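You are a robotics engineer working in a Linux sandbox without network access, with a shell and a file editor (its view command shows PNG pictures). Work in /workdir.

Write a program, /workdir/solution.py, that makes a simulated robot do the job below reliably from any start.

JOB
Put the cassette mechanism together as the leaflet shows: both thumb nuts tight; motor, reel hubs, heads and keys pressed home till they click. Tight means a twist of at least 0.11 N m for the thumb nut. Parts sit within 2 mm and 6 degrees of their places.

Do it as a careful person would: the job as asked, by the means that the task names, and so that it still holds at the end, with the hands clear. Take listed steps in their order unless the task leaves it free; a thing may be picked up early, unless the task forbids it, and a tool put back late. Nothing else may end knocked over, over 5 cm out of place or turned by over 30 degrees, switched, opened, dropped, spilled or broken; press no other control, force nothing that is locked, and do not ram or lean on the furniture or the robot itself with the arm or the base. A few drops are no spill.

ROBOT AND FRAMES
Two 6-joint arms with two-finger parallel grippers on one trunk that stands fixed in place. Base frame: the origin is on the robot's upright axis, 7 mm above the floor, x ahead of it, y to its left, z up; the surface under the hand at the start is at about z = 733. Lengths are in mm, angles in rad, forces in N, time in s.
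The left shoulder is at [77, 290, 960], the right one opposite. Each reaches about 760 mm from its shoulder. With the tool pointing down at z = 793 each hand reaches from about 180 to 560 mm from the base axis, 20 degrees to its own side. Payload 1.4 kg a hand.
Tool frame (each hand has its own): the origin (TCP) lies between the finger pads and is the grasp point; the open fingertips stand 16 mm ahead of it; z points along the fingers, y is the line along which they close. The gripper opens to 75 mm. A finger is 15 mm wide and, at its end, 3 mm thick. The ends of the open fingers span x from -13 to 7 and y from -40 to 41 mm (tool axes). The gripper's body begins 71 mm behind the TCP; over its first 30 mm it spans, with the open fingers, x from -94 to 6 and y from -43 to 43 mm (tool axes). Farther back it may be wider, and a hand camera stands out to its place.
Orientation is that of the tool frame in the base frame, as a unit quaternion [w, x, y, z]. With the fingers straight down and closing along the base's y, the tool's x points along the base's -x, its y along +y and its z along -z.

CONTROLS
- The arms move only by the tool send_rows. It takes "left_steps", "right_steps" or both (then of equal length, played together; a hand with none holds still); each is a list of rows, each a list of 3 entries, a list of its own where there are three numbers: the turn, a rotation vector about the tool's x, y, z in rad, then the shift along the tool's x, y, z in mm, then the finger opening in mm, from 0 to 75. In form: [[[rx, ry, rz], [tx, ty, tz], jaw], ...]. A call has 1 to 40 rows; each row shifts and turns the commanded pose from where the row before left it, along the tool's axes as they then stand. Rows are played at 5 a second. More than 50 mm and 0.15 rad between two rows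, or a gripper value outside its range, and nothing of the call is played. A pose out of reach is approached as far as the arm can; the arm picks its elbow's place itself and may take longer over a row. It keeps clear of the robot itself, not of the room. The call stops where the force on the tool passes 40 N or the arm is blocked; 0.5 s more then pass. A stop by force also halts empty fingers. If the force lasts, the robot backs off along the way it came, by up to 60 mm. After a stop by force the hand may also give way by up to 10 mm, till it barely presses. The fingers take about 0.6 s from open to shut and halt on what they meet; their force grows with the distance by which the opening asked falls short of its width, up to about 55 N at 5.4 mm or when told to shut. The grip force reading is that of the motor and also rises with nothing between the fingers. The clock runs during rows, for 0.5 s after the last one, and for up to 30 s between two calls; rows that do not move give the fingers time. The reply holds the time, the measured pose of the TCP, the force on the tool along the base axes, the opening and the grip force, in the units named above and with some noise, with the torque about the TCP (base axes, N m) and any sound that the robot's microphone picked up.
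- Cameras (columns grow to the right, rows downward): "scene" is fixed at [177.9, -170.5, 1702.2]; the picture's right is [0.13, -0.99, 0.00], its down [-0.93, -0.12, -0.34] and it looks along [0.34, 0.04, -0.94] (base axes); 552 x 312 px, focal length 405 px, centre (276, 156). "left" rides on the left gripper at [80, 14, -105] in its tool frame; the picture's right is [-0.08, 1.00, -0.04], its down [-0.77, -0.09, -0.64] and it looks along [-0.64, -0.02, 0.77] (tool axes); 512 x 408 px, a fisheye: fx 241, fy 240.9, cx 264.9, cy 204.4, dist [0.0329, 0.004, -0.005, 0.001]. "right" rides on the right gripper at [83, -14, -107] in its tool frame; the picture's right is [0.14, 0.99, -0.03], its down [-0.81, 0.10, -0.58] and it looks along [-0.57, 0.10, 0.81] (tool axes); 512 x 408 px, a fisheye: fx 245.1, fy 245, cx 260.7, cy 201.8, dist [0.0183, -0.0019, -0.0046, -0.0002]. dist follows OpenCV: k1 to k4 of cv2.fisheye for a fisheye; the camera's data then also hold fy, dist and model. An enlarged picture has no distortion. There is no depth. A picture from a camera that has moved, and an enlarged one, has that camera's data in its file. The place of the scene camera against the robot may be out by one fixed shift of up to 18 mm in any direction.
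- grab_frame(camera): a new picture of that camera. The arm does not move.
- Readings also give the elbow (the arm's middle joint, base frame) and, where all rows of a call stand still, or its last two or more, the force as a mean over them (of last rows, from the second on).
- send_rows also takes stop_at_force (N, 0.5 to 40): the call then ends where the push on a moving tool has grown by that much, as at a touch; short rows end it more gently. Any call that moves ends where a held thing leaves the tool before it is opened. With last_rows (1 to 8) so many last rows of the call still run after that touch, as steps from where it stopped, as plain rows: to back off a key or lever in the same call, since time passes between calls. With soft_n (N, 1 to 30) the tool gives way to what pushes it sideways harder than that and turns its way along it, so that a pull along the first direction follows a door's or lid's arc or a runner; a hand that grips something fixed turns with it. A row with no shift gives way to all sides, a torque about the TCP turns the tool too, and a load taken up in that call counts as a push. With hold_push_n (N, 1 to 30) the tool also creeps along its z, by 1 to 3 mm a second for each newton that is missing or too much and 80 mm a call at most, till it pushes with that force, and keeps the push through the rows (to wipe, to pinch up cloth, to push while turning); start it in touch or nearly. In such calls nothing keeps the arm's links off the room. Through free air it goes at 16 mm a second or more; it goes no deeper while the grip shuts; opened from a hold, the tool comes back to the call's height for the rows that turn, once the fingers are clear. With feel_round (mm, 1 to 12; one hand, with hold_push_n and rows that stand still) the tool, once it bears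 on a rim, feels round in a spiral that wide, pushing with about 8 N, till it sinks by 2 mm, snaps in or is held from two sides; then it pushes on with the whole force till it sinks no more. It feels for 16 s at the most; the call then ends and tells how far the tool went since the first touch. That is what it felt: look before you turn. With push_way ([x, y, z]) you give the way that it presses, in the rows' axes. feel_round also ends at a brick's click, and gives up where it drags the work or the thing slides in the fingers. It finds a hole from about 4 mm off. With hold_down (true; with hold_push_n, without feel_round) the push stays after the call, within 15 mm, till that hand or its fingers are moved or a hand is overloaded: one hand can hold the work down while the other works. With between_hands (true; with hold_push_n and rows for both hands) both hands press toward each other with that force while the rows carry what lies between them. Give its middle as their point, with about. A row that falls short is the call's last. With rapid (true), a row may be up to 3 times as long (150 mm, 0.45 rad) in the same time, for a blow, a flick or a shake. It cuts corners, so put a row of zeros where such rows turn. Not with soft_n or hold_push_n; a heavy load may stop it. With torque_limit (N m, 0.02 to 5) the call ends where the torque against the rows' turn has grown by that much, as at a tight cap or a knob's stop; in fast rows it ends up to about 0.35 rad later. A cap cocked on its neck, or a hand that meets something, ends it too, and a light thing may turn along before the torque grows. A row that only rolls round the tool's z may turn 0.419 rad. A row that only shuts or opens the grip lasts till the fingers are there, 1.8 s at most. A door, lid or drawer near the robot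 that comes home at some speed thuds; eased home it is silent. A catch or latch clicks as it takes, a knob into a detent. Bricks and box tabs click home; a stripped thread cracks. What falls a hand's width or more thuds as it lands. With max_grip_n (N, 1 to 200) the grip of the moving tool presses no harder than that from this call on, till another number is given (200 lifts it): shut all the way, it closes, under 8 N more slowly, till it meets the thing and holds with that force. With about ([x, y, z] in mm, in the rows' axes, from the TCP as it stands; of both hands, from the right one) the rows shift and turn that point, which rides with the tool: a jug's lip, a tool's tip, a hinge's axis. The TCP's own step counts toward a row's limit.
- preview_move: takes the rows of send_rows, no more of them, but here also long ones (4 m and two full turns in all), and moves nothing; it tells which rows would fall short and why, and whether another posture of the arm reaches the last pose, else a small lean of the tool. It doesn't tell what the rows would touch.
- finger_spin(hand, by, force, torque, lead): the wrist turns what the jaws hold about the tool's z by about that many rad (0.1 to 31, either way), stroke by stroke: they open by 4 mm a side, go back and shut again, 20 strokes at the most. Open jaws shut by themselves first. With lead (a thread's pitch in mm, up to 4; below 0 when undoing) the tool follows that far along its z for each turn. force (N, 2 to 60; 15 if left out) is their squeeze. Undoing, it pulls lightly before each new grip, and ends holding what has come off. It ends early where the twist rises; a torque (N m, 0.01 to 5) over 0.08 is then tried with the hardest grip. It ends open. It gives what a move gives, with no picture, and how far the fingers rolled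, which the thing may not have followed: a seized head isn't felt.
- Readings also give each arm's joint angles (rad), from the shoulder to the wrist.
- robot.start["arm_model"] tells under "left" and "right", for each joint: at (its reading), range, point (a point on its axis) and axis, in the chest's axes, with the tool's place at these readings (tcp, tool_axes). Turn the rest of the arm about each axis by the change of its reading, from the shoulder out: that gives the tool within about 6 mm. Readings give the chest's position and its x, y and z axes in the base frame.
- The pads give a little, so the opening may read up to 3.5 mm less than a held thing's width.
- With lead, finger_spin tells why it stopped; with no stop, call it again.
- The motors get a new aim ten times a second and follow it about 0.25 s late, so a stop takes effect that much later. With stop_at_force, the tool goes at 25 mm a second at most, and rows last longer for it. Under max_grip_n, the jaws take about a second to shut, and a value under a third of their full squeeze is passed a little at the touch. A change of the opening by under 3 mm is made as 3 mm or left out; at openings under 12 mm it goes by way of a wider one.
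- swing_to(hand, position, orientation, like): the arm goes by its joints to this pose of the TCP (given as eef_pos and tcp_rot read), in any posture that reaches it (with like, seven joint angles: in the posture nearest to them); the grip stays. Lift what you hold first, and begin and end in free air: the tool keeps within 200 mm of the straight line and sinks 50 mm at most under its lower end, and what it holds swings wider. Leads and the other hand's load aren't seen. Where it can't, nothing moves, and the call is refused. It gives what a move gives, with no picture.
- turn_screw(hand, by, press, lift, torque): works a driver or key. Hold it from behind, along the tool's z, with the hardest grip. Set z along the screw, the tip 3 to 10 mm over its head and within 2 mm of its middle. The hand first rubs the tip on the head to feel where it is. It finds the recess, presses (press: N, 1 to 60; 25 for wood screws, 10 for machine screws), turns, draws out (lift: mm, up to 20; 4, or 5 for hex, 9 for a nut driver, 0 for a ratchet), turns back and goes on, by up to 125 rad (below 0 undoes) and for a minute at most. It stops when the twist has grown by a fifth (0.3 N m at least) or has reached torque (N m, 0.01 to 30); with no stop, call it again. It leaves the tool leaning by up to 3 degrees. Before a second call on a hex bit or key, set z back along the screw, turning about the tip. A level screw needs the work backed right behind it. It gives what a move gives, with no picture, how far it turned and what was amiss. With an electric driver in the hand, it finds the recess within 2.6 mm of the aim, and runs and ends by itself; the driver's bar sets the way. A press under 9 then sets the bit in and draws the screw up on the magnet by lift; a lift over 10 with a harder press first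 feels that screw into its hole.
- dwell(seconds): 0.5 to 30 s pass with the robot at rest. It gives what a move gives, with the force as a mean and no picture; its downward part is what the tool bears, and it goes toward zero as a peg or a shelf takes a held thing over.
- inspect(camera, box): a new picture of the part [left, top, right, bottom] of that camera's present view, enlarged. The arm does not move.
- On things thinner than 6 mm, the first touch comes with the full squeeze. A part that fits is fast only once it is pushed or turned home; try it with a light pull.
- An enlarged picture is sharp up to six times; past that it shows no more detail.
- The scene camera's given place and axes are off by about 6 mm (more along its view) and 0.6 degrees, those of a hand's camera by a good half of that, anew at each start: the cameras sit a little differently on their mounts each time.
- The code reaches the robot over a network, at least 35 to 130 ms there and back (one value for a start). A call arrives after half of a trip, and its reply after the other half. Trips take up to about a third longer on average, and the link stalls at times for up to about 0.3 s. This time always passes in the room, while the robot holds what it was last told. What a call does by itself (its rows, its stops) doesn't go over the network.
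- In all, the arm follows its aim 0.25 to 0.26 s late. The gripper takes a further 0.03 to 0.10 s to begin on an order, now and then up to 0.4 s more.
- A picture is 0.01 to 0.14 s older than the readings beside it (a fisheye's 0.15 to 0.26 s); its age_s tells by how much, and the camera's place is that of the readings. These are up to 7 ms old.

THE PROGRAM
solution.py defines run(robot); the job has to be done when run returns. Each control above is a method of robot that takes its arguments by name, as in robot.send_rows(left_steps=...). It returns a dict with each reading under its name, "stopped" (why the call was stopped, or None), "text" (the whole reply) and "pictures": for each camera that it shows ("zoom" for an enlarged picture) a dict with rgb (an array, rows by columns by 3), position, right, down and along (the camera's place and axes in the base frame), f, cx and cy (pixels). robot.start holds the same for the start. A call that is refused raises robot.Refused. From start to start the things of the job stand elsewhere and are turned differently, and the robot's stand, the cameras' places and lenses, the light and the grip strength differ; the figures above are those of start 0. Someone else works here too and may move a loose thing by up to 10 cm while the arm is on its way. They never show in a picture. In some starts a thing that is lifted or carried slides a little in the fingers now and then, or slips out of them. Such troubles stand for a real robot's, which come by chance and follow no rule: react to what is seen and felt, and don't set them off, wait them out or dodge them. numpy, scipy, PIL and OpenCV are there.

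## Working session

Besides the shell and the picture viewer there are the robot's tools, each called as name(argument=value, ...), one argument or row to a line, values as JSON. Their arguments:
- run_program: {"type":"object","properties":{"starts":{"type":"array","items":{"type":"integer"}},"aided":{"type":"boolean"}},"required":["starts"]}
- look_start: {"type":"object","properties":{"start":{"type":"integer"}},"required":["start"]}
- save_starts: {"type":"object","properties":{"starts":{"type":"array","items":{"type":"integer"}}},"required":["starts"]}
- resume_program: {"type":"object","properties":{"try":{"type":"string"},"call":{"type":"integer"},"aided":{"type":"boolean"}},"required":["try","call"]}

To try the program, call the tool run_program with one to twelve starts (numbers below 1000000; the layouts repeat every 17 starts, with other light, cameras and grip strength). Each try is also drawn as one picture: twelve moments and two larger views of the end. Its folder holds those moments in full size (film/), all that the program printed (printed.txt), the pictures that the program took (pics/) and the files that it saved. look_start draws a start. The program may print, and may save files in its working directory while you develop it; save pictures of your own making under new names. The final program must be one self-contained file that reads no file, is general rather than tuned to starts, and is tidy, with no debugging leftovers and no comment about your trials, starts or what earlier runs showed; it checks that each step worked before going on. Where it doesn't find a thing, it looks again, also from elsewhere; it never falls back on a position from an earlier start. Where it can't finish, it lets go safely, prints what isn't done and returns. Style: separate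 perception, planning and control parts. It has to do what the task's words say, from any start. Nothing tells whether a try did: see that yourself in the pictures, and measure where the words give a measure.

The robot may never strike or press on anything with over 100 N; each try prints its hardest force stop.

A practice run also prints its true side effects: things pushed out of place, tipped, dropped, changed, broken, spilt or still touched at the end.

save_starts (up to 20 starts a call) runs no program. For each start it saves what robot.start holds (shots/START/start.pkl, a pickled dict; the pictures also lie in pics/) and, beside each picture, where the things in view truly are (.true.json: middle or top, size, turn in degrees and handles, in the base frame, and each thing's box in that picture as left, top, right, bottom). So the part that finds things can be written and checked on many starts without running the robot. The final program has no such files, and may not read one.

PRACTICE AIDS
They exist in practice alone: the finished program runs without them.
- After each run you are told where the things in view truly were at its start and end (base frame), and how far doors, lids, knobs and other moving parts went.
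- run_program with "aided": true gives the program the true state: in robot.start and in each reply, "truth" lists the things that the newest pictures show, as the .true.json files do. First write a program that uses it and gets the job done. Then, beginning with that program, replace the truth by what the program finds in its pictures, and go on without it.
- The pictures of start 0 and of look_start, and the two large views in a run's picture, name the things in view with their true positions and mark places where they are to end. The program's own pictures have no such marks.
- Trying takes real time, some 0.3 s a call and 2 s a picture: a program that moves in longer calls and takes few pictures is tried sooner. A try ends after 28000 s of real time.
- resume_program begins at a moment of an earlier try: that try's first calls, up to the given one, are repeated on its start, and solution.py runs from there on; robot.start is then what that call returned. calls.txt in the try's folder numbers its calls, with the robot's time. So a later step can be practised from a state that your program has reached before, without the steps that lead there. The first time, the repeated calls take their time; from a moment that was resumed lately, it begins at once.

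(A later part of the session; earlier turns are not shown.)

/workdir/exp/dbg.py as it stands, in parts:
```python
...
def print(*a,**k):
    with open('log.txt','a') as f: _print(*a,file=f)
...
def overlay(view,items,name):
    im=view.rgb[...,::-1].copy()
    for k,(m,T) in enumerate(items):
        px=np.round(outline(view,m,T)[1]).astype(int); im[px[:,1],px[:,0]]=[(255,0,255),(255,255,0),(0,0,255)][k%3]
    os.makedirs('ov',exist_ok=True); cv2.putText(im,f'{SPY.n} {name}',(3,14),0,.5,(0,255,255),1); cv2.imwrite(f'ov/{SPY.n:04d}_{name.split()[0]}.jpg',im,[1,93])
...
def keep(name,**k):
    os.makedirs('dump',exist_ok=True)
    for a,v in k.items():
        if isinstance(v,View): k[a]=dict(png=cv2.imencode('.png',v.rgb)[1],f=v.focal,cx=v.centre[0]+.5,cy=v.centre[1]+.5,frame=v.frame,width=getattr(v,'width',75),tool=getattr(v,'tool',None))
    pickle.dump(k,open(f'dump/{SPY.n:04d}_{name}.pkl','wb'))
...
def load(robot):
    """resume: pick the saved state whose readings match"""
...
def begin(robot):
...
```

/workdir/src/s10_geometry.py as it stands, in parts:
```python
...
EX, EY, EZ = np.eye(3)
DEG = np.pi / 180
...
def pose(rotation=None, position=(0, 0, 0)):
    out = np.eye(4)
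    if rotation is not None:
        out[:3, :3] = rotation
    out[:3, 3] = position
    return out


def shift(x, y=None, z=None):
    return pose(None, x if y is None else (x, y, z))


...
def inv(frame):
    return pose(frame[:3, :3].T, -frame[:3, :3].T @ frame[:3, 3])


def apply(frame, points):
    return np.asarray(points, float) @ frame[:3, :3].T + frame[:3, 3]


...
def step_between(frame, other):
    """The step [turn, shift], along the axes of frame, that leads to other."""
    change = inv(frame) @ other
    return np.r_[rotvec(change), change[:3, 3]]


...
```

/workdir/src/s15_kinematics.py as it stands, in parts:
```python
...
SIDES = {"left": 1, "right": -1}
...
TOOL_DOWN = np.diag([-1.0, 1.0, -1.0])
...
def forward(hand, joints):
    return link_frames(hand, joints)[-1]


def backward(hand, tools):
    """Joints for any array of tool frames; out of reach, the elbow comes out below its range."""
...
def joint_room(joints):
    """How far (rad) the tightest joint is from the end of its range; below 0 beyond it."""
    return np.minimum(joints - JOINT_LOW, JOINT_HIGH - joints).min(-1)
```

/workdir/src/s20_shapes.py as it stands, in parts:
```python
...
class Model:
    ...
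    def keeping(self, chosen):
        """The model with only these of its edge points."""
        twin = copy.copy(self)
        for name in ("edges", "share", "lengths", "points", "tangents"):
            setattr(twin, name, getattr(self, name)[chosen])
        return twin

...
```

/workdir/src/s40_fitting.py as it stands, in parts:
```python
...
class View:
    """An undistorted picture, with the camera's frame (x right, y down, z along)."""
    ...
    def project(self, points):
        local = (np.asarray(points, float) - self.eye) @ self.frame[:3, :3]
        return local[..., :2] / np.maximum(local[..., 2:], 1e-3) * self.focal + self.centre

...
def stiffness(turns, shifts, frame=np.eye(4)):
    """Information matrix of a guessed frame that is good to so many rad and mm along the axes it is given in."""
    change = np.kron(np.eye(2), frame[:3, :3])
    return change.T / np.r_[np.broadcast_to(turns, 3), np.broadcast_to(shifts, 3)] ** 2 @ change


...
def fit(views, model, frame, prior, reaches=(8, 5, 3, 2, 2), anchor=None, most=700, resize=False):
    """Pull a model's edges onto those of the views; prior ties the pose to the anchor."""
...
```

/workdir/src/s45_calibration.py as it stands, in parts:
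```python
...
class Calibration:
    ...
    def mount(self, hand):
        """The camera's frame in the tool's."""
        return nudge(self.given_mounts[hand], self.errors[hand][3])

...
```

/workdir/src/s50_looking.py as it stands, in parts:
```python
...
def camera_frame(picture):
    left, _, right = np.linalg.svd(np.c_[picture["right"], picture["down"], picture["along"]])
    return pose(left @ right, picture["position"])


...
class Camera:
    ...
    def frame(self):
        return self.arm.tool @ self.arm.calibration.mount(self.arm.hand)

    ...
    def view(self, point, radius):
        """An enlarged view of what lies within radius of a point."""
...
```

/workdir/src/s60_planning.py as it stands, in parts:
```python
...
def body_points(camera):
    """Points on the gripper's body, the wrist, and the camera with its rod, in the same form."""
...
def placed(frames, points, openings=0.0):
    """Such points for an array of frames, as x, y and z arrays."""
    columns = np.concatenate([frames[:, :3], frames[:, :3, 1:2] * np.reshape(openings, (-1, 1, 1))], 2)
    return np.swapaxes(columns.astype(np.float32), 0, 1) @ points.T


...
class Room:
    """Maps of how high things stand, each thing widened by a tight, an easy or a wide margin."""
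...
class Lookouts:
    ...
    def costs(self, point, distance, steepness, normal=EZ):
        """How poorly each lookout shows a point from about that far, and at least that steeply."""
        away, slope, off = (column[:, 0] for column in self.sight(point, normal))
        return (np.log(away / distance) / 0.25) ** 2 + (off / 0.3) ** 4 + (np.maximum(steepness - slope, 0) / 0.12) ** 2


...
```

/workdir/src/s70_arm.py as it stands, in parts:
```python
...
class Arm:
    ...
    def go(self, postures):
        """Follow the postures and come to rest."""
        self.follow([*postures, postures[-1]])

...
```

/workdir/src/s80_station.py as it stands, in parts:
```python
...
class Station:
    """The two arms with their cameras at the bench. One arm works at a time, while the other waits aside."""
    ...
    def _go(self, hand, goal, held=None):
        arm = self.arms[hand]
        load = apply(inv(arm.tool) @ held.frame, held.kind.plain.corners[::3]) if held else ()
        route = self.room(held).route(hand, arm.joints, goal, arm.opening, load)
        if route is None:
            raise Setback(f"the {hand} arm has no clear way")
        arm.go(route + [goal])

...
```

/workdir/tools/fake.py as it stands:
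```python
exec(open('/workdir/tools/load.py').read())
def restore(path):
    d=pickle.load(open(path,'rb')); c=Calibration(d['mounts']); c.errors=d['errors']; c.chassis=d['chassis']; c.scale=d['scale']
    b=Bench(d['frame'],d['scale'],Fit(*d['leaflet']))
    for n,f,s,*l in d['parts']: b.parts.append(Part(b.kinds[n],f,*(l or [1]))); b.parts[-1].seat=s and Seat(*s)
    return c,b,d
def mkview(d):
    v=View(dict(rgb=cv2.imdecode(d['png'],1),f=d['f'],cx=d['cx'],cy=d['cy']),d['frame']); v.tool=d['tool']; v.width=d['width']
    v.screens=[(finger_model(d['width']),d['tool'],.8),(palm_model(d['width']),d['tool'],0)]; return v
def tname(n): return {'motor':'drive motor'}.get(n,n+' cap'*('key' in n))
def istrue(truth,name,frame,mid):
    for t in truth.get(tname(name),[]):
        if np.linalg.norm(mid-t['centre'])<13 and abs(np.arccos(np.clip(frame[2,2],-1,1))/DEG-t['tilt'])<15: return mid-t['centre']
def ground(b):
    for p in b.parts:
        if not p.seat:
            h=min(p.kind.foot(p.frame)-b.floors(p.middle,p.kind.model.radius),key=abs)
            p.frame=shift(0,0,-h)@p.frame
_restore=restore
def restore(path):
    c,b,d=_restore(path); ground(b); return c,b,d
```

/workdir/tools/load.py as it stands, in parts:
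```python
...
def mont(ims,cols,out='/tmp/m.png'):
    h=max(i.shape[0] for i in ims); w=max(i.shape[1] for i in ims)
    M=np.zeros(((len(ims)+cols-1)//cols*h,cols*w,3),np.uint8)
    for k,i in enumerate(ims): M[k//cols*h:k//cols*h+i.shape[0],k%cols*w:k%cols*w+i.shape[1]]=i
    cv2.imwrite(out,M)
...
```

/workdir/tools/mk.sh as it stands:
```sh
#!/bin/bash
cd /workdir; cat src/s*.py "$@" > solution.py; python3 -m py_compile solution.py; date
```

View /tmp/m.png

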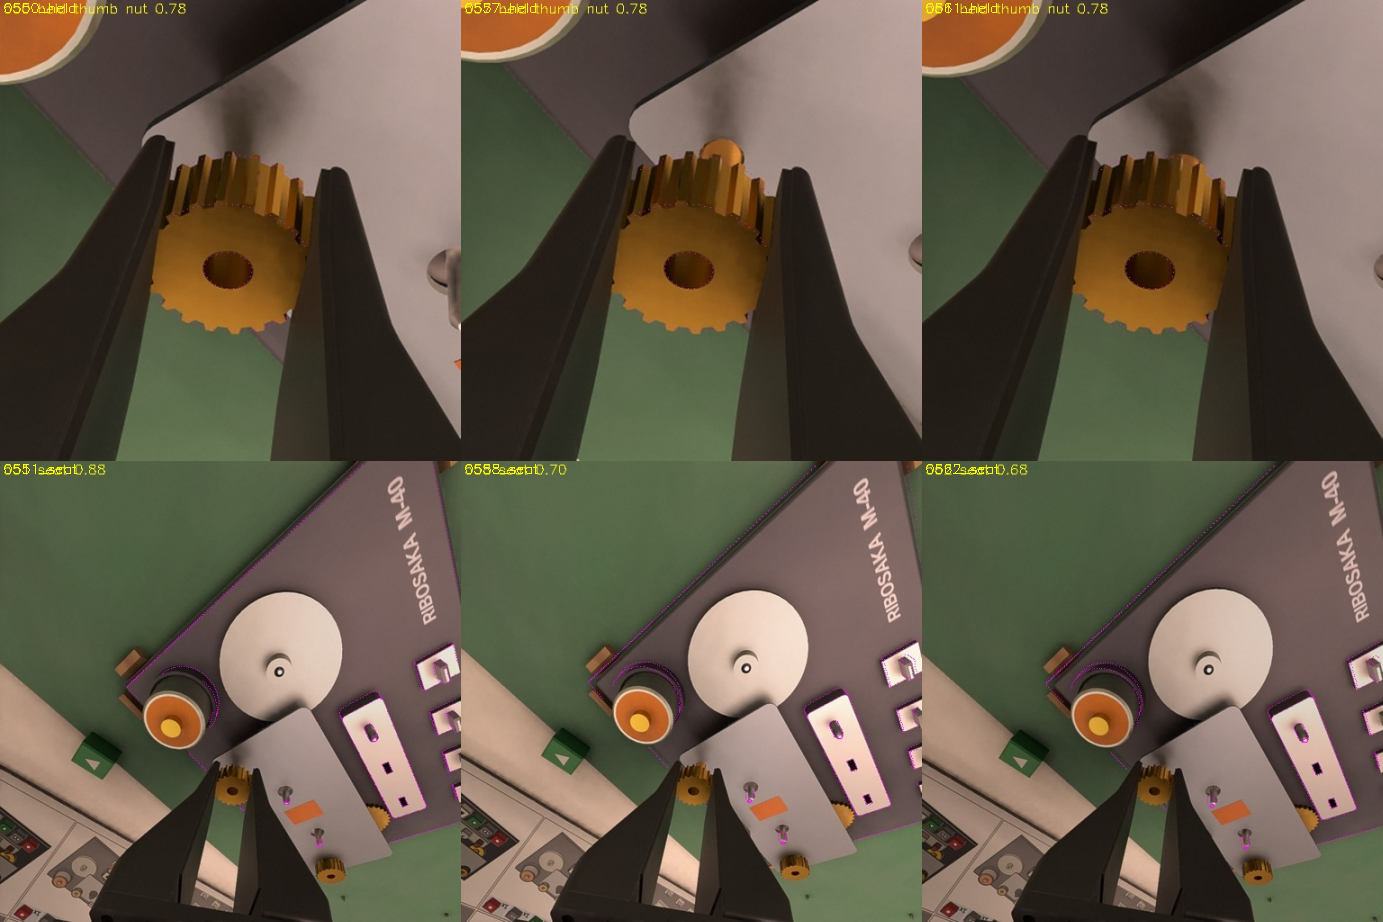

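```bash
cd /workdir && cat > tools/seatlib.py <<'E'
exec(open('/workdir/tools/fake.py').read())
def seatcase(f):
    run=f.split('/dump')[0]; n=int(os.path.basename(f)[:4])
    c,b,d=_restore([s for s in sorted(glob.glob(run+'/st/*')) if int(os.path.basename(s)[:4])<n][-1])
    D=pickle.load(open(f,'rb')); close,wide=mkview(D['view']),mkview(D['wide']); k=b.kinds[D['kind']]
    fitted=[(o.kind.plain,D['chassis']@inv(b.frame)@o.frame,1.0) for o in b.parts if o.seat and np.linalg.norm(o.frame[:2,3]-D['seat'][:2,3])+abs(o.frame[2,3]-D['seat'][2,3])>6]
    for v in (close,wide): v.screens+=fitted+[(k.plain,D['got'],1.0)]
    return b,D,close,wide,k
def st(a,b): return step_between(a,b)/[DEG,DEG,DEG,1,1,1]
E
cat > /tmp/t2.py <<'E'
exec(open('/workdir/tools/seatlib.py').read())
for f in sorted(glob.glob('runs/030_start42/dump/0[45]*seat*')):
    b,D,close,wide,k=seatcase(f); place=inv(D['chassis'])@D['seat']
    r=fit([wide],b.chassis,b.frame,stiffness(.05,10),(20,14,10,7,5,3,2,2))
    print(f[-13:-9],'run',st(b.frame@place,D['seat']),'free',round(r.support,2),st(b.frame@place,r.frame@place),'off',st(r.frame@place,D['got'])[3:])
E
python3 /tmp/t2.py
```

```text
0403 run [ 0.21 -0.41  0.09 -0.34 -0.52  1.07] free 0.79 [ 0.27 -0.41  0.06 -0.3  -0.53  1.19] off [ 1.34  1.84 17.68]
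0407 run [ 0.23 -0.4   0.08  0.26 -0.04  1.11] free 0.8 [ 0.21 -0.4   0.09  0.28 -0.05  1.11] off [ 0.02 -0.71  6.39]
0413 run [ 0.45 -0.36  0.1  -0.37 -0.65  1.69] free 0.81 [ 0.41 -0.4   0.13 -0.42 -0.68  1.72] off [ 0.24 -0.8  -1.7 ]
0429 run [-0.55 -0.32 -0.1  -0.34 -0.21 -0.18] free 0.87 [-0.66 -0.27 -0.16 -0.29 -0.23 -0.31] off [-0.15 -1.97 15.23]
0437 run [-0.76 -0.02 -0.26 -0.27 -1.43 -1.25] free 0.85 [-0.79  0.11 -0.26 -0.24 -1.45 -1.38] off [-0.82 -0.56  4.19]
0443 run [-0.6  -0.37 -0.28  0.85 -1.3   0.18] free 0.87 [-0.61 -0.37 -0.3   0.86 -1.31  0.16] off [0.36 0.47 3.57]
0534 run [-0.2  -0.41 -0.48  2.14 -1.56  1.97] free 0.87 [-0.45 -0.44 -0.31  1.94 -1.15  1.78] off [-1.18  1.17 -2.31]
0546 run [-0.83  0.41 -0.16 -1.19 -0.32  4.09] free 0.72 [-1.03  0.52 -0.05 -0.96 -0.22  4.45] off [ 1.21 -0.43 11.82]
0551 run [-0.02 -0.17  0.07  0.17  0.99 -1.22] free 0.88 [-0.11 -0.4   0.04  0.09  0.98 -0.81] off [-2.69 -1.41  9.45]
0554 run [-1.18  0.3  -0.04 -0.2  -1.23  4.78] free 0.9 [ 0.15 -0.29  0.12  0.46  1.45  0.05] off [-2.15 -2.02 11.75]
0558 run [-1.09  0.46 -0.02 -0.32 -1.19  4.67] free 0.9 [ 0.23 -0.16  0.05  0.26  1.42 -0.08] off [-1.02 -3.17 14.21]
0562 run [-1.22  0.4  -0.12 -0.54 -1.67  3.89] free 0.9 [ 0.03 -0.18 -0.03  0.03  0.93 -0.84] off [-0.15 -3.01  9.59]
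```

```bash
cd /workdir && cat > /tmp/t2.py <<'E'
exec(open('/workdir/tools/seatlib.py').read())
import multiprocessing as mp
WAYS=(0 * EZ, EZ, -EZ, EY, -EY, EX, -EX)
def job(f):
    b,D,close,wide,k=seatcase(f); place=inv(D['chassis'])@D['seat']; guess=b.frame
    model = b.chassis.keeping(np.linalg.norm(apply(guess, b.chassis.points) - wide.eye, axis=1) > 65)
    out={}; t=time.process_time()
    for name,prior,reach,d in (('a',stiffness(.01,3),(14,10,7,5,3),3),('b',stiffness(.02,5),(20,14,10,7,5,3),4)):
        R=[]
        for way in WAYS:
            rough = fit([wide], model, guess @ shift(d * way), prior, reach, guess)
            r=fit([close, wide], model, rough.frame, prior, (5, 3, 2, 2), guess); R.append((r.support,r.frame@place))
        out[name]=R
    r=fit([close, wide], model, D['chassis'], stiffness(.01,3), (2, 2), guess); out['run']=[(r.support,r.frame@place)]
    return f,D['kind'],out,time.process_time()-t
F=sorted(glob.glob('runs/030*/dump/*seat*')+glob.glob('runs/029*/dump/*seat*')); print(len(F))
with mp.Pool(2) as p: R=p.map(job,F,4)
pickle.dump(R,open('/tmp/seatfits.pkl','wb'))
E
time python3 /tmp/t2.py; cat > /tmp/t3.py <<'E'
import pickle,numpy as np
np.set_printoptions(precision=2,suppress=True,linewidth=170)
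R=pickle.load(open('/tmp/seatfits.pkl','rb')); print(np.mean([r[3] for r in R]))
for f,k,o,t in R:
    g=max(sum(o.values(),[]),key=lambda x:x[0]); e={n:max(L,key=lambda x:x[0]) for n,L in o.items()}
    d={n:np.linalg.norm(x[1][:3,3]-g[1][:3,3]) for n,x in e.items()}
    if max(d.values())>.8: print(f[5:16],f[-13:-9],k,round(g[0],2),{n:(round(float(e[n][0]),2),round(float(d[n]),1)) for n in e})
E
python3 /tmp/t3.py
```

```text
621
0.9190465417713367
029_start35 0166 idler gear 0.63 {'a': (0.63, 0.0), 'b': (0.62, 2.9), 'run': (0.62, 2.8)}
029_start35 0184 cam gear 0.66 {'a': (0.64, 1.8), 'b': (0.66, 0.0), 'run': (0.52, 1.3)}
029_start35 0211 motor 0.59 {'a': (0.59, 1.0), 'b': (0.59, 0.0), 'run': (0.59, 1.0)}
029_start35 0215 motor 0.57 {'a': (0.56, 1.6), 'b': (0.57, 0.0), 'run': (0.45, 2.3)}
029_start35 0224 motor 0.56 {'a': (0.56, 3.0), 'b': (0.56, 2.6), 'run': (0.56, 0.0)}
029_start35 0305 deck plate 0.78 {'a': (0.78, 0.0), 'b': (0.78, 0.0), 'run': (0.77, 1.4)}
029_start35 0812 erase head 0.73 {'a': (0.68, 1.0), 'b': (0.68, 1.0), 'run': (0.73, 0.0)}
029_start38 0296 motor 0.8 {'a': (0.79, 0.2), 'b': (0.8, 0.0), 'run': (0.77, 0.9)}
029_start38 0478 deck plate 0.72 {'a': (0.71, 1.4), 'b': (0.72, 0.0), 'run': (0.72, 0.0)}
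029_start39 0158 reel gear 0.71 {'a': (0.71, 0.0), 'b': (0.71, 0.0), 'run': (0.57, 2.9)}
029_start39 0715 reel hub 0.8 {'a': (0.8, 0.0), 'b': (0.8, 0.0), 'run': (0.76, 0.9)}
029_start39 0730 reel hub 0.8 {'a': (0.8, 0.0), 'b': (0.8, 0.0), 'run': (0.79, 0.9)}
029_start39 1100 record key 0.71 {'a': (0.66, 3.4), 'b': (0.67, 3.5), 'run': (0.71, 0.0)}
029_start39 1108 record key 0.7 {'a': (0.7, 0.0), 'b': (0.7, 0.0), 'run': (0.7, 0.8)}
029_start44 0778 play head 0.64 {'a': (0.64, 0.1), 'b': (0.64, 0.0), 'run': (0.63, 4.9)}
029_start44 0856 stop key 0.67 {'a': (0.63, 0.4), 'b': (0.67, 0.0), 'run': (0.52, 3.0)}
029_start44 0929 wind key 0.72 {'a': (0.71, 0.1), 'b': (0.72, 0.0), 'run': (0.69, 2.3)}
029_start44 0961 record key 0.67 {'a': (0.67, 1.3), 'b': (0.67, 0.0), 'run': (0.67, 1.3)}
029_start45 0127 reel gear 0.79 {'a': (0.79, 0.0), 'b': (0.78, 1.1), 'run': (0.78, 1.1)}
029_start45 0140 reel gear 0.77 {'a': (0.77, 0.0), 'b': (0.77, 0.0), 'run': (0.73, 0.9)}
029_start45 0164 idler gear 0.78 {'a': (0.78, 0.0), 'b': (0.74, 0.8), 'run': (0.73, 0.8)}
029_start45 0200 motor 0.68 {'a': (0.66, 0.9), 'b': (0.68, 0.0), 'run': (0.65, 1.6)}
029_start45 0208 motor 0.68 {'a': (0.68, 0.1), 'b': (0.68, 0.0), 'run': (0.67, 0.9)}
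029_start45 0220 motor 0.69 {'a': (0.69, 0.1), 'b': (0.69, 0.0), 'run': (0.65, 1.0)}
029_start45 0276 flywheel 0.8 {'a': (0.8, 0.0), 'b': (0.8, 0.0), 'run': (0.8, 1.6)}
029_start45 0281 flywheel 0.8 {'a': (0.8, 0.0), 'b': (0.8, 0.1), 'run': (0.79, 1.0)}
029_start45 0327 deck plate 0.77 {'a': (0.77, 0.0), 'b': (0.77, 0.1), 'run': (0.76, 1.2)}
029_start45 0332 deck plate 0.78 {'a': (0.78, 0.0), 'b': (0.78, 0.1), 'run': (0.76, 1.3)}
029_start45 0673 reel hub 0.78 {'a': (0.78, 0.0), 'b': (0.77, 1.8), 'run': (0.77, 1.8)}
029_start45 0684 reel hub 0.77 {'a': (0.77, 0.0), 'b': (0.75, 1.6), 'run': (0.75, 1.6)}
029_start45 0833 stop key 0.8 {'a': (0.79, 0.0), 'b': (0.8, 0.0), 'run': (0.73, 1.3)}
029_start45 0861 play key 0.8 {'a': (0.8, 0.1), 'b': (0.8, 0.0), 'run': (0.74, 1.2)}
029_start45 0865 play key 0.81 {'a': (0.81, 0.0), 'b': (0.81, 0.4), 'run': (0.77, 1.3)}
029_start45 0877 play key 0.81 {'a': (0.81, 0.1), 'b': (0.81, 0.0), 'run': (0.75, 2.4)}
029_start45 0891 play key 0.75 {'a': (0.74, 0.0), 'b': (0.75, 0.0), 'run': (0.71, 3.2)}
029_start45 0908 wind key 0.81 {'a': (0.81, 0.0), 'b': (0.81, 0.0), 'run': (0.75, 1.0)}
029_start45 0914 wind key 0.82 {'a': (0.82, 0.0), 'b': (0.82, 0.0), 'run': (0.78, 1.0)}
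029_start45 0936 record key 0.74 {'a': (0.71, 1.2), 'b': (0.74, 0.0), 'run': (0.71, 1.2)}
029_start45 0950 record key 0.68 {'a': (0.65, 1.0), 'b': (0.67, 0.8), 'run': (0.68, 0.0)}
029_start46 0146 reel gear 0.73 {'a': (0.73, 0.0), 'b': (0.73, 0.0), 'run': (0.72, 1.3)}
030_start34 0291 deck plate 0.85 {'a': (0.85, 0.0), 'b': (0.83, 1.2), 'run': (0.83, 1.1)}
030_start34 0295 deck plate 0.82 {'a': (0.82, 0.0), 'b': (0.81, 2.3), 'run': (0.81, 2.3)}
030_start34 0301 deck plate 0.84 {'a': (0.84, 0.0), 'b': (0.82, 2.3), 'run': (0.82, 2.3)}
030_start35 0143 reel gear 0.74 {'a': (0.71, 1.4), 'b': (0.74, 0.0), 'run': (0.74, 0.0)}
030_start35 0294 flywheel 0.86 {'a': (0.86, 0.0), 'b': (0.86, 0.0), 'run': (0.85, 0.9)}
030_start35 0312 flywheel 0.63 {'a': (0.62, 1.9), 'b': (0.63, 0.0), 'run': (0.59, 2.4)}
030_start35 0341 deck plate 0.76 {'a': (0.76, 0.0), 'b': (0.76, 0.0), 'run': (0.73, 1.8)}
030_start35 0345 deck plate 0.74 {'a': (0.74, 0.0), 'b': (0.73, 0.0), 'run': (0.72, 2.4)}
030_start35 0351 deck plate 0.77 {'a': (0.77, 0.0), 'b': (0.77, 0.0), 'run': (0.74, 1.8)}
030_start35 0633 thumb nut 0.67 {'a': (0.67, 0.0), 'b': (0.66, 0.3), 'run': (0.66, 1.1)}
030_start35 0673 reel hub 0.82 {'a': (0.82, 0.0), 'b': (0.82, 0.0), 'run': (0.8, 0.8)}
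030_start35 0686 reel hub 0.82 {'a': (0.82, 0.0), 'b': (0.82, 0.0), 'run': (0.81, 1.0)}
030_start35 0784 play head 0.54 {'a': (0.54, 0.1), 'b': (0.54, 0.0), 'run': (0.54, 4.2)}
030_start35 0789 play head 0.62 {'a': (0.62, 0.0), 'b': (0.62, 0.0), 'run': (0.59, 5.0)}
030_start35 0792 play head 0.62 {'a': (0.62, 0.0), 'b': (0.62, 0.0), 'run': (0.59, 4.7)}
030_start35 0796 play head 0.61 {'a': (0.61, 0.0), 'b': (0.61, 0.0), 'run': (0.6, 4.7)}
030_start35 0807 play head 0.62 {'a': (0.62, 0.0), 'b': (0.62, 0.0), 'run': (0.59, 4.9)}
030_start35 0811 play head 0.61 {'a': (0.61, 0.0), 'b': (0.6, 0.1), 'run': (0.59, 4.8)}
030_start35 0819 play head 0.61 {'a': (0.61, 0.0), 'b': (0.61, 0.1), 'run': (0.6, 4.6)}
030_start35 0846 play head 0.61 {'a': (0.61, 0.0), 'b': (0.61, 0.0), 'run': (0.59, 4.8)}
030_start35 0851 play head 0.62 {'a': (0.62, 0.0), 'b': (0.62, 0.0), 'run': (0.57, 4.8)}
030_start35 0854 play head 0.62 {'a': (0.62, 0.0), 'b': (0.59, 5.4), 'run': (0.62, 0.0)}
030_start35 0894 play head 0.57 {'a': (0.57, 0.0), 'b': (0.57, 0.1), 'run': (0.56, 1.1)}
030_start37 0213 idler gear 0.75 {'a': (0.73, 1.3), 'b': (0.75, 0.0), 'run': (0.73, 1.3)}
030_start37 0218 idler gear 0.8 {'a': (0.8, 0.0), 'b': (0.76, 0.5), 'run': (0.71, 1.2)}
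030_start37 0224 idler gear 0.76 {'a': (0.76, 0.0), 'b': (0.72, 1.1), 'run': (0.72, 1.0)}
030_start38 0466 thumb nut 0.79 {'a': (0.79, 0.0), 'b': (0.79, 0.0), 'run': (0.73, 1.2)}
030_start38 0624 reel hub 0.77 {'a': (0.77, 0.1), 'b': (0.77, 0.0), 'run': (0.73, 1.1)}
030_start38 0785 pinch roller 0.73 {'a': (0.73, 0.0), 'b': (0.73, 0.0), 'run': (0.73, 0.8)}
030_start42 0429 thumb nut 0.86 {'a': (0.86, 0.0), 'b': (0.85, 0.8), 'run': (0.85, 0.9)}
030_start42 0437 thumb nut 0.86 {'a': (0.85, 0.9), 'b': (0.86, 0.0), 'run': (0.85, 0.1)}
030_start42 0443 thumb nut 0.89 {'a': (0.89, 0.0), 'b': (0.87, 1.4), 'run': (0.88, 1.4)}
030_start42 0546 thumb nut 0.88 {'a': (0.88, 0.0), 'b': (0.88, 0.0), 'run': (0.69, 5.4)}
030_start42 0554 thumb nut 0.89 {'a': (0.89, 0.0), 'b': (0.89, 0.0), 'run': (0.67, 5.5)}
030_start42 0558 thumb nut 0.9 {'a': (0.9, 0.0), 'b': (0.9, 0.0), 'run': (0.69, 5.5)}
030_start42 0562 thumb nut 0.89 {'a': (0.89, 0.0), 'b': (0.89, 0.0), 'run': (0.68, 5.6)}
real	6m8.692s
user	12m9.847s
sys	0m0.573s
```

```bash
cd /workdir && cat > exp/e17.py <<'E'
FROM='030'
def run(robot):
    global SPY
    if robot.start['time']>1:
        S,order=begin(robot); b=S.bench; out={}
        P=apply(b.frame,b.scale*np.array([0,-52,14]))
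        pic=robot.grab_frame(camera='scene')['pictures']['scene']; out['whole']=pic
        v=View(pic,camera_frame(pic)); c=v.project(P)
        for n,(w,h) in dict(a=(46,26),b=(46,46),c=(26,26)).items():
            out[n]=robot.inspect(camera='scene',box=[int(c[0]-w),int(c[1]-h),int(c[0]+w),int(c[1]+h)])['pictures']['zoom']
        L=S.lookouts['right']; costs=L.costs(P,220,.6)+100*(forward('right',L.joints)[:,1,3]>P[1]-70)
        S._go('right',L.joints[costs.argmin()]); v=S.cameras['right'].view(P,40); keep('other',view=v); overlay(v,[],'other')
        pickle.dump(out,open('scene.pkl','wb')); return
    S=Station(robot); log=[]; g=np.random.default_rng(0); t=time.time()
    for hand in SIDES:
        arm=S.arms[hand]; arm.go([S.ASIDE[hand]])
    for hand in SIDES:
        arm=S.arms[hand]; pts=np.vstack([Room.FINGERS,body_points(S.calibration.mount(hand))]); n=0
        while n<170:
            T=pose(Rotation.from_euler('ZXY',g.uniform((-np.pi,-.5,-1),(np.pi,.5,1))).as_matrix()@TOOL_DOWN,g.uniform((80,0,745),(330,560,860))*(1,SIDES[hand],1))
            q=backward(hand,T)
            if joint_room(q)<.05: continue
            X=placed(T[None],pts,30)[:,0].T; d=np.linalg.norm(np.maximum(np.abs(X-(50,0,830))-(120,430,40),0),axis=1).min()
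            if not 0<d<22 or X[:,2].min()<728: continue
            q0=backward(hand,shift(70,40*SIDES[hand]*(abs(T[1,3])>400),30)@T)
            if joint_room(q0)<.05: continue
            Q=np.vstack([np.linspace(arm.command,q0,13),np.linspace(q0,q,29)[1:]]); F=forward(hand,Q)
            rows=[[s[:3].tolist(),s[3:].tolist(),30.] for s in (step_between(a,b) for a,b in zip(F,F[1:]))]
            try: r=robot.preview_move(**{hand+'_steps':rows}); log.append((hand,Q,r['text']))
            except robot.Refused as e: log.append((hand,Q,'REFUSED '+str(e)))
            n+=1
    pickle.dump(dict(log=log,mounts=S.calibration.given_mounts),open('prev.pkl','wb')); _print(time.time()-t,*[l[2][:400] for l in log[:3]],sep='\n')
E
tools/mk.sh exp/dbg.py exp/e17.py
```

```text
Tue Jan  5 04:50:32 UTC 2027
```

run_program(
  starts=[43],
  aided=true,
)

```text
start 43: the program ran to its end; ended at 40 s after 342 calls; force stops 0; side effects: none; picture: runs/031_start43/film.png
truly, at the start (base frame, mm): flywheel middle [365.0, 261.0, 748.0], turned 91.0 degrees; idler gear middle [308.0, -5.0, 748.0], turned -72.0 degrees; cam gear middle [461.0, 278.0, 748.0], turned 144.0 degrees; reel gear middle [174.0, 424.0, 740.0], turned -119.0 degrees; reel gear middle [322.0, 338.0, 748.0], turned -39.0 degrees; deck plate middle [260.0, 298.0, 756.0], turned -83.0 degrees; pinch roller middle [569.0, -256.0, 739.0], turned -100.0 degrees; drive motor middle [184.0, 320.0, 747.0], turned -66.0 degrees; thumb nut middle [305.0, 28.0, 748.0], turned -112.0 degrees; reel hub middle [297.0, -192.0, 749.0], turned 139.0 degrees; thumb nut middle [424.0, 266.0, 748.0], turned -4.0 degrees; reel hub middle [326.0, -228.0, 749.0], turned -107.0 degrees; play head middle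 [288.0, -84.0, 748.0], turned -65.0 degrees; erase head middle [348.0, -282.0, 738.0], turned 146.0 degrees; record key cap middle [235.0, -67.0, 745.0], turned 19.0 degrees; play key cap middle [276.0, 173.0, 749.0], turned 87.0 degrees
truly, at the end (base frame, mm): flywheel middle [365.0, 261.0, 748.0], turned 91.0 degrees; idler gear middle [308.0, -5.0, 748.0], turned -72.0 degrees; cam gear middle [461.0, 278.0, 748.0], turned 144.0 degrees; reel gear middle [174.0, 424.0, 740.0], turned -119.0 degrees; reel gear middle [322.0, 338.0, 748.0], turned -39.0 degrees; deck plate middle [260.0, 298.0, 756.0], turned -83.0 degrees; pinch roller middle [569.0, -256.0, 739.0], turned -100.0 degrees; drive motor middle [184.0, 320.0, 747.0], turned -66.0 degrees; thumb nut middle [305.0, 28.0, 748.0], turned -112.0 degrees; reel hub middle [297.0, -192.0, 749.0], turned 139.0 degrees; thumb nut middle [424.0, 266.0, 748.0], turned -4.0 degrees; reel hub middle [326.0, -228.0, 749.0], turned -107.0 degrees; play head middle [288.0, -84.0, 748.0], turned -65.0 degrees; erase head middle [348.0, -282.0, 738.0], turned 146.0 degrees; record key cap middle [235.0, -67.0, 745.0], turned 19.0 degrees; play key cap middle [276.0, 173.0, 749.0], turned 87.0 degrees
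42.15242624282837
every row is in reach
every row is in reach
every row is in reach
```

resume_program(
  try="030_start35",
  call=792,
  aided=true,
)

```text
start 35: the program ran to its end; ended at 1523 s after 6 calls; force stops 0; side effects: cd play head is still touched; picture: runs/032_start35/film.png
truly, at the start (base frame, mm): flywheel middle [563.0, 264.0, 751.0], turned 54.0 degrees; idler gear middle [305.0, -59.0, 760.0], turned 56.0 degrees; cam gear middle [432.0, 110.0, 760.0], turned -47.0 degrees; reel gear middle [464.0, 198.0, 760.0], turned -90.0 degrees; reel gear middle [341.0, 250.0, 760.0], turned -73.0 degrees; deck plate middle [334.0, 138.0, 767.0], turned 91.0 degrees; pinch roller middle [420.0, -383.0, 759.0], turned 83.0 degrees; drive motor middle [240.0, -17.0, 759.0], turned 71.0 degrees; thumb nut middle [255.0, -310.0, 759.0], turned 0.0 degrees; reel hub middle [364.0, 29.0, 760.0], turned 28.0 degrees; thumb nut middle [292.0, -289.0, 759.0], turned 166.0 degrees; reel hub middle [544.0, -174.0, 752.0], turned -22.0 degrees; play head middle [321.0, 3.0, 759.0], turned -162.0 degrees; erase head middle [357.0, -269.0, 758.0], turned -109.0 degrees; record key cap middle [256.0, -427.0, 758.0], turned -63.0 degrees; play key cap middle [505.0, -468.0, 751.0], turned 113.0 degrees
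truly, at the end (base frame, mm): flywheel middle [411.0, -148.0, 767.0], turned 31.0 degrees; idler gear middle [433.0, -120.0, 767.0], turned 34.0 degrees; cam gear middle [423.0, -34.0, 767.0], turned -11.0 degrees; reel gear middle [446.0, -55.0, 767.0], turned -114.0 degrees; reel gear middle [444.0, -95.0, 767.0], turned 72.0 degrees; deck plate middle [441.0, -72.0, 779.0], turned -94.0 degrees; pinch roller middle [420.0, -383.0, 759.0], turned 83.0 degrees; drive motor middle [458.0, -163.0, 775.0], turned -83.0 degrees; thumb nut middle [457.0, -123.0, 782.0], turned -160.0 degrees; reel hub middle [446.0, -55.0, 783.0], turned -171.0 degrees; thumb nut middle [456.0, -23.0, 782.0], turned -137.0 degrees; reel hub middle [444.0, -95.0, 783.0], turned -17.0 degrees; play head middle [398.0, -68.0, 779.0], turned -93.0 degrees; erase head middle [398.0, -44.0, 771.0], turned -94.0 degrees; record key cap middle [256.0, -429.0, 757.0], turned -73.0 degrees; play key cap middle [505.0, -468.0, 751.0], turned 113.0 degrees
```

```bash
cd /workdir && cat > /tmp/t1.py <<'E'
exec(open('/workdir/tools/fake.py').read())
d=pickle.load(open('runs/032_start35/scene.pkl','rb'))
for k,p in d.items(): print(k,p['rgb'].shape,p['f'],p['cx'],p['cy'],p['position'])
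mont([d['whole']['rgb'][...,::-1],d['b']['rgb'][...,::-1],cv2.imread(glob.glob('runs/032_start35/ov/*other*')[0])],3)
d=pickle.load(open('runs/031_start43/prev.pkl','rb'))
print(*[l[2][:330] for l in d['log'] if 'every' not in l[2]][:4],sep='\n'); print(Counter(l[2][:14] for l in d['log']))
E
python3 /tmp/t1.py
```

```text
whole (312, 552, 3) 267.8 276.0 156.0 [ 146.7 -314.3 1781. ]
a (312, 552, 3) 1606.5 204.0 174.0 [ 146.7 -314.3 1781. ]
b (312, 552, 3) 908.0 235.3 166.2 [ 146.7 -314.3 1781. ]
c (312, 552, 3) 1606.5 204.0 174.0 [ 146.7 -314.3 1781. ]
left hand would fall short: row 38, 39, 40 (row 38: the arm would meet the robot's body; short by 3.0 mm and 0.0 rad; no clear posture reaches the last pose from here; it does with the tool turned by [-0.105, 0.244, 0.0] rad about the base axes)
left hand would fall short: row 39 (row 39: the arm would meet the robot's body; short by 3.0 mm and 0.0 rad; no clear posture reaches the last pose from here)
left hand would fall short: row 37, 38, 39, 40 (row 37: the arm would meet the robot's body; short by 5.0 mm and 0.0 rad; no clear posture reaches the last pose from here)
left hand would fall short: row 36, 37, 38, 39, 40 (row 36: the arm would meet the robot's body; short by 5.0 mm and 0.0 rad; no clear posture reaches the last pose from here; it does with the tool turned by [-0.192, -0.052, -0.175] rad about the base axes)
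Counter({'every row is i': 283, 'right hand wou': 30, 'left hand woul': 27})
```

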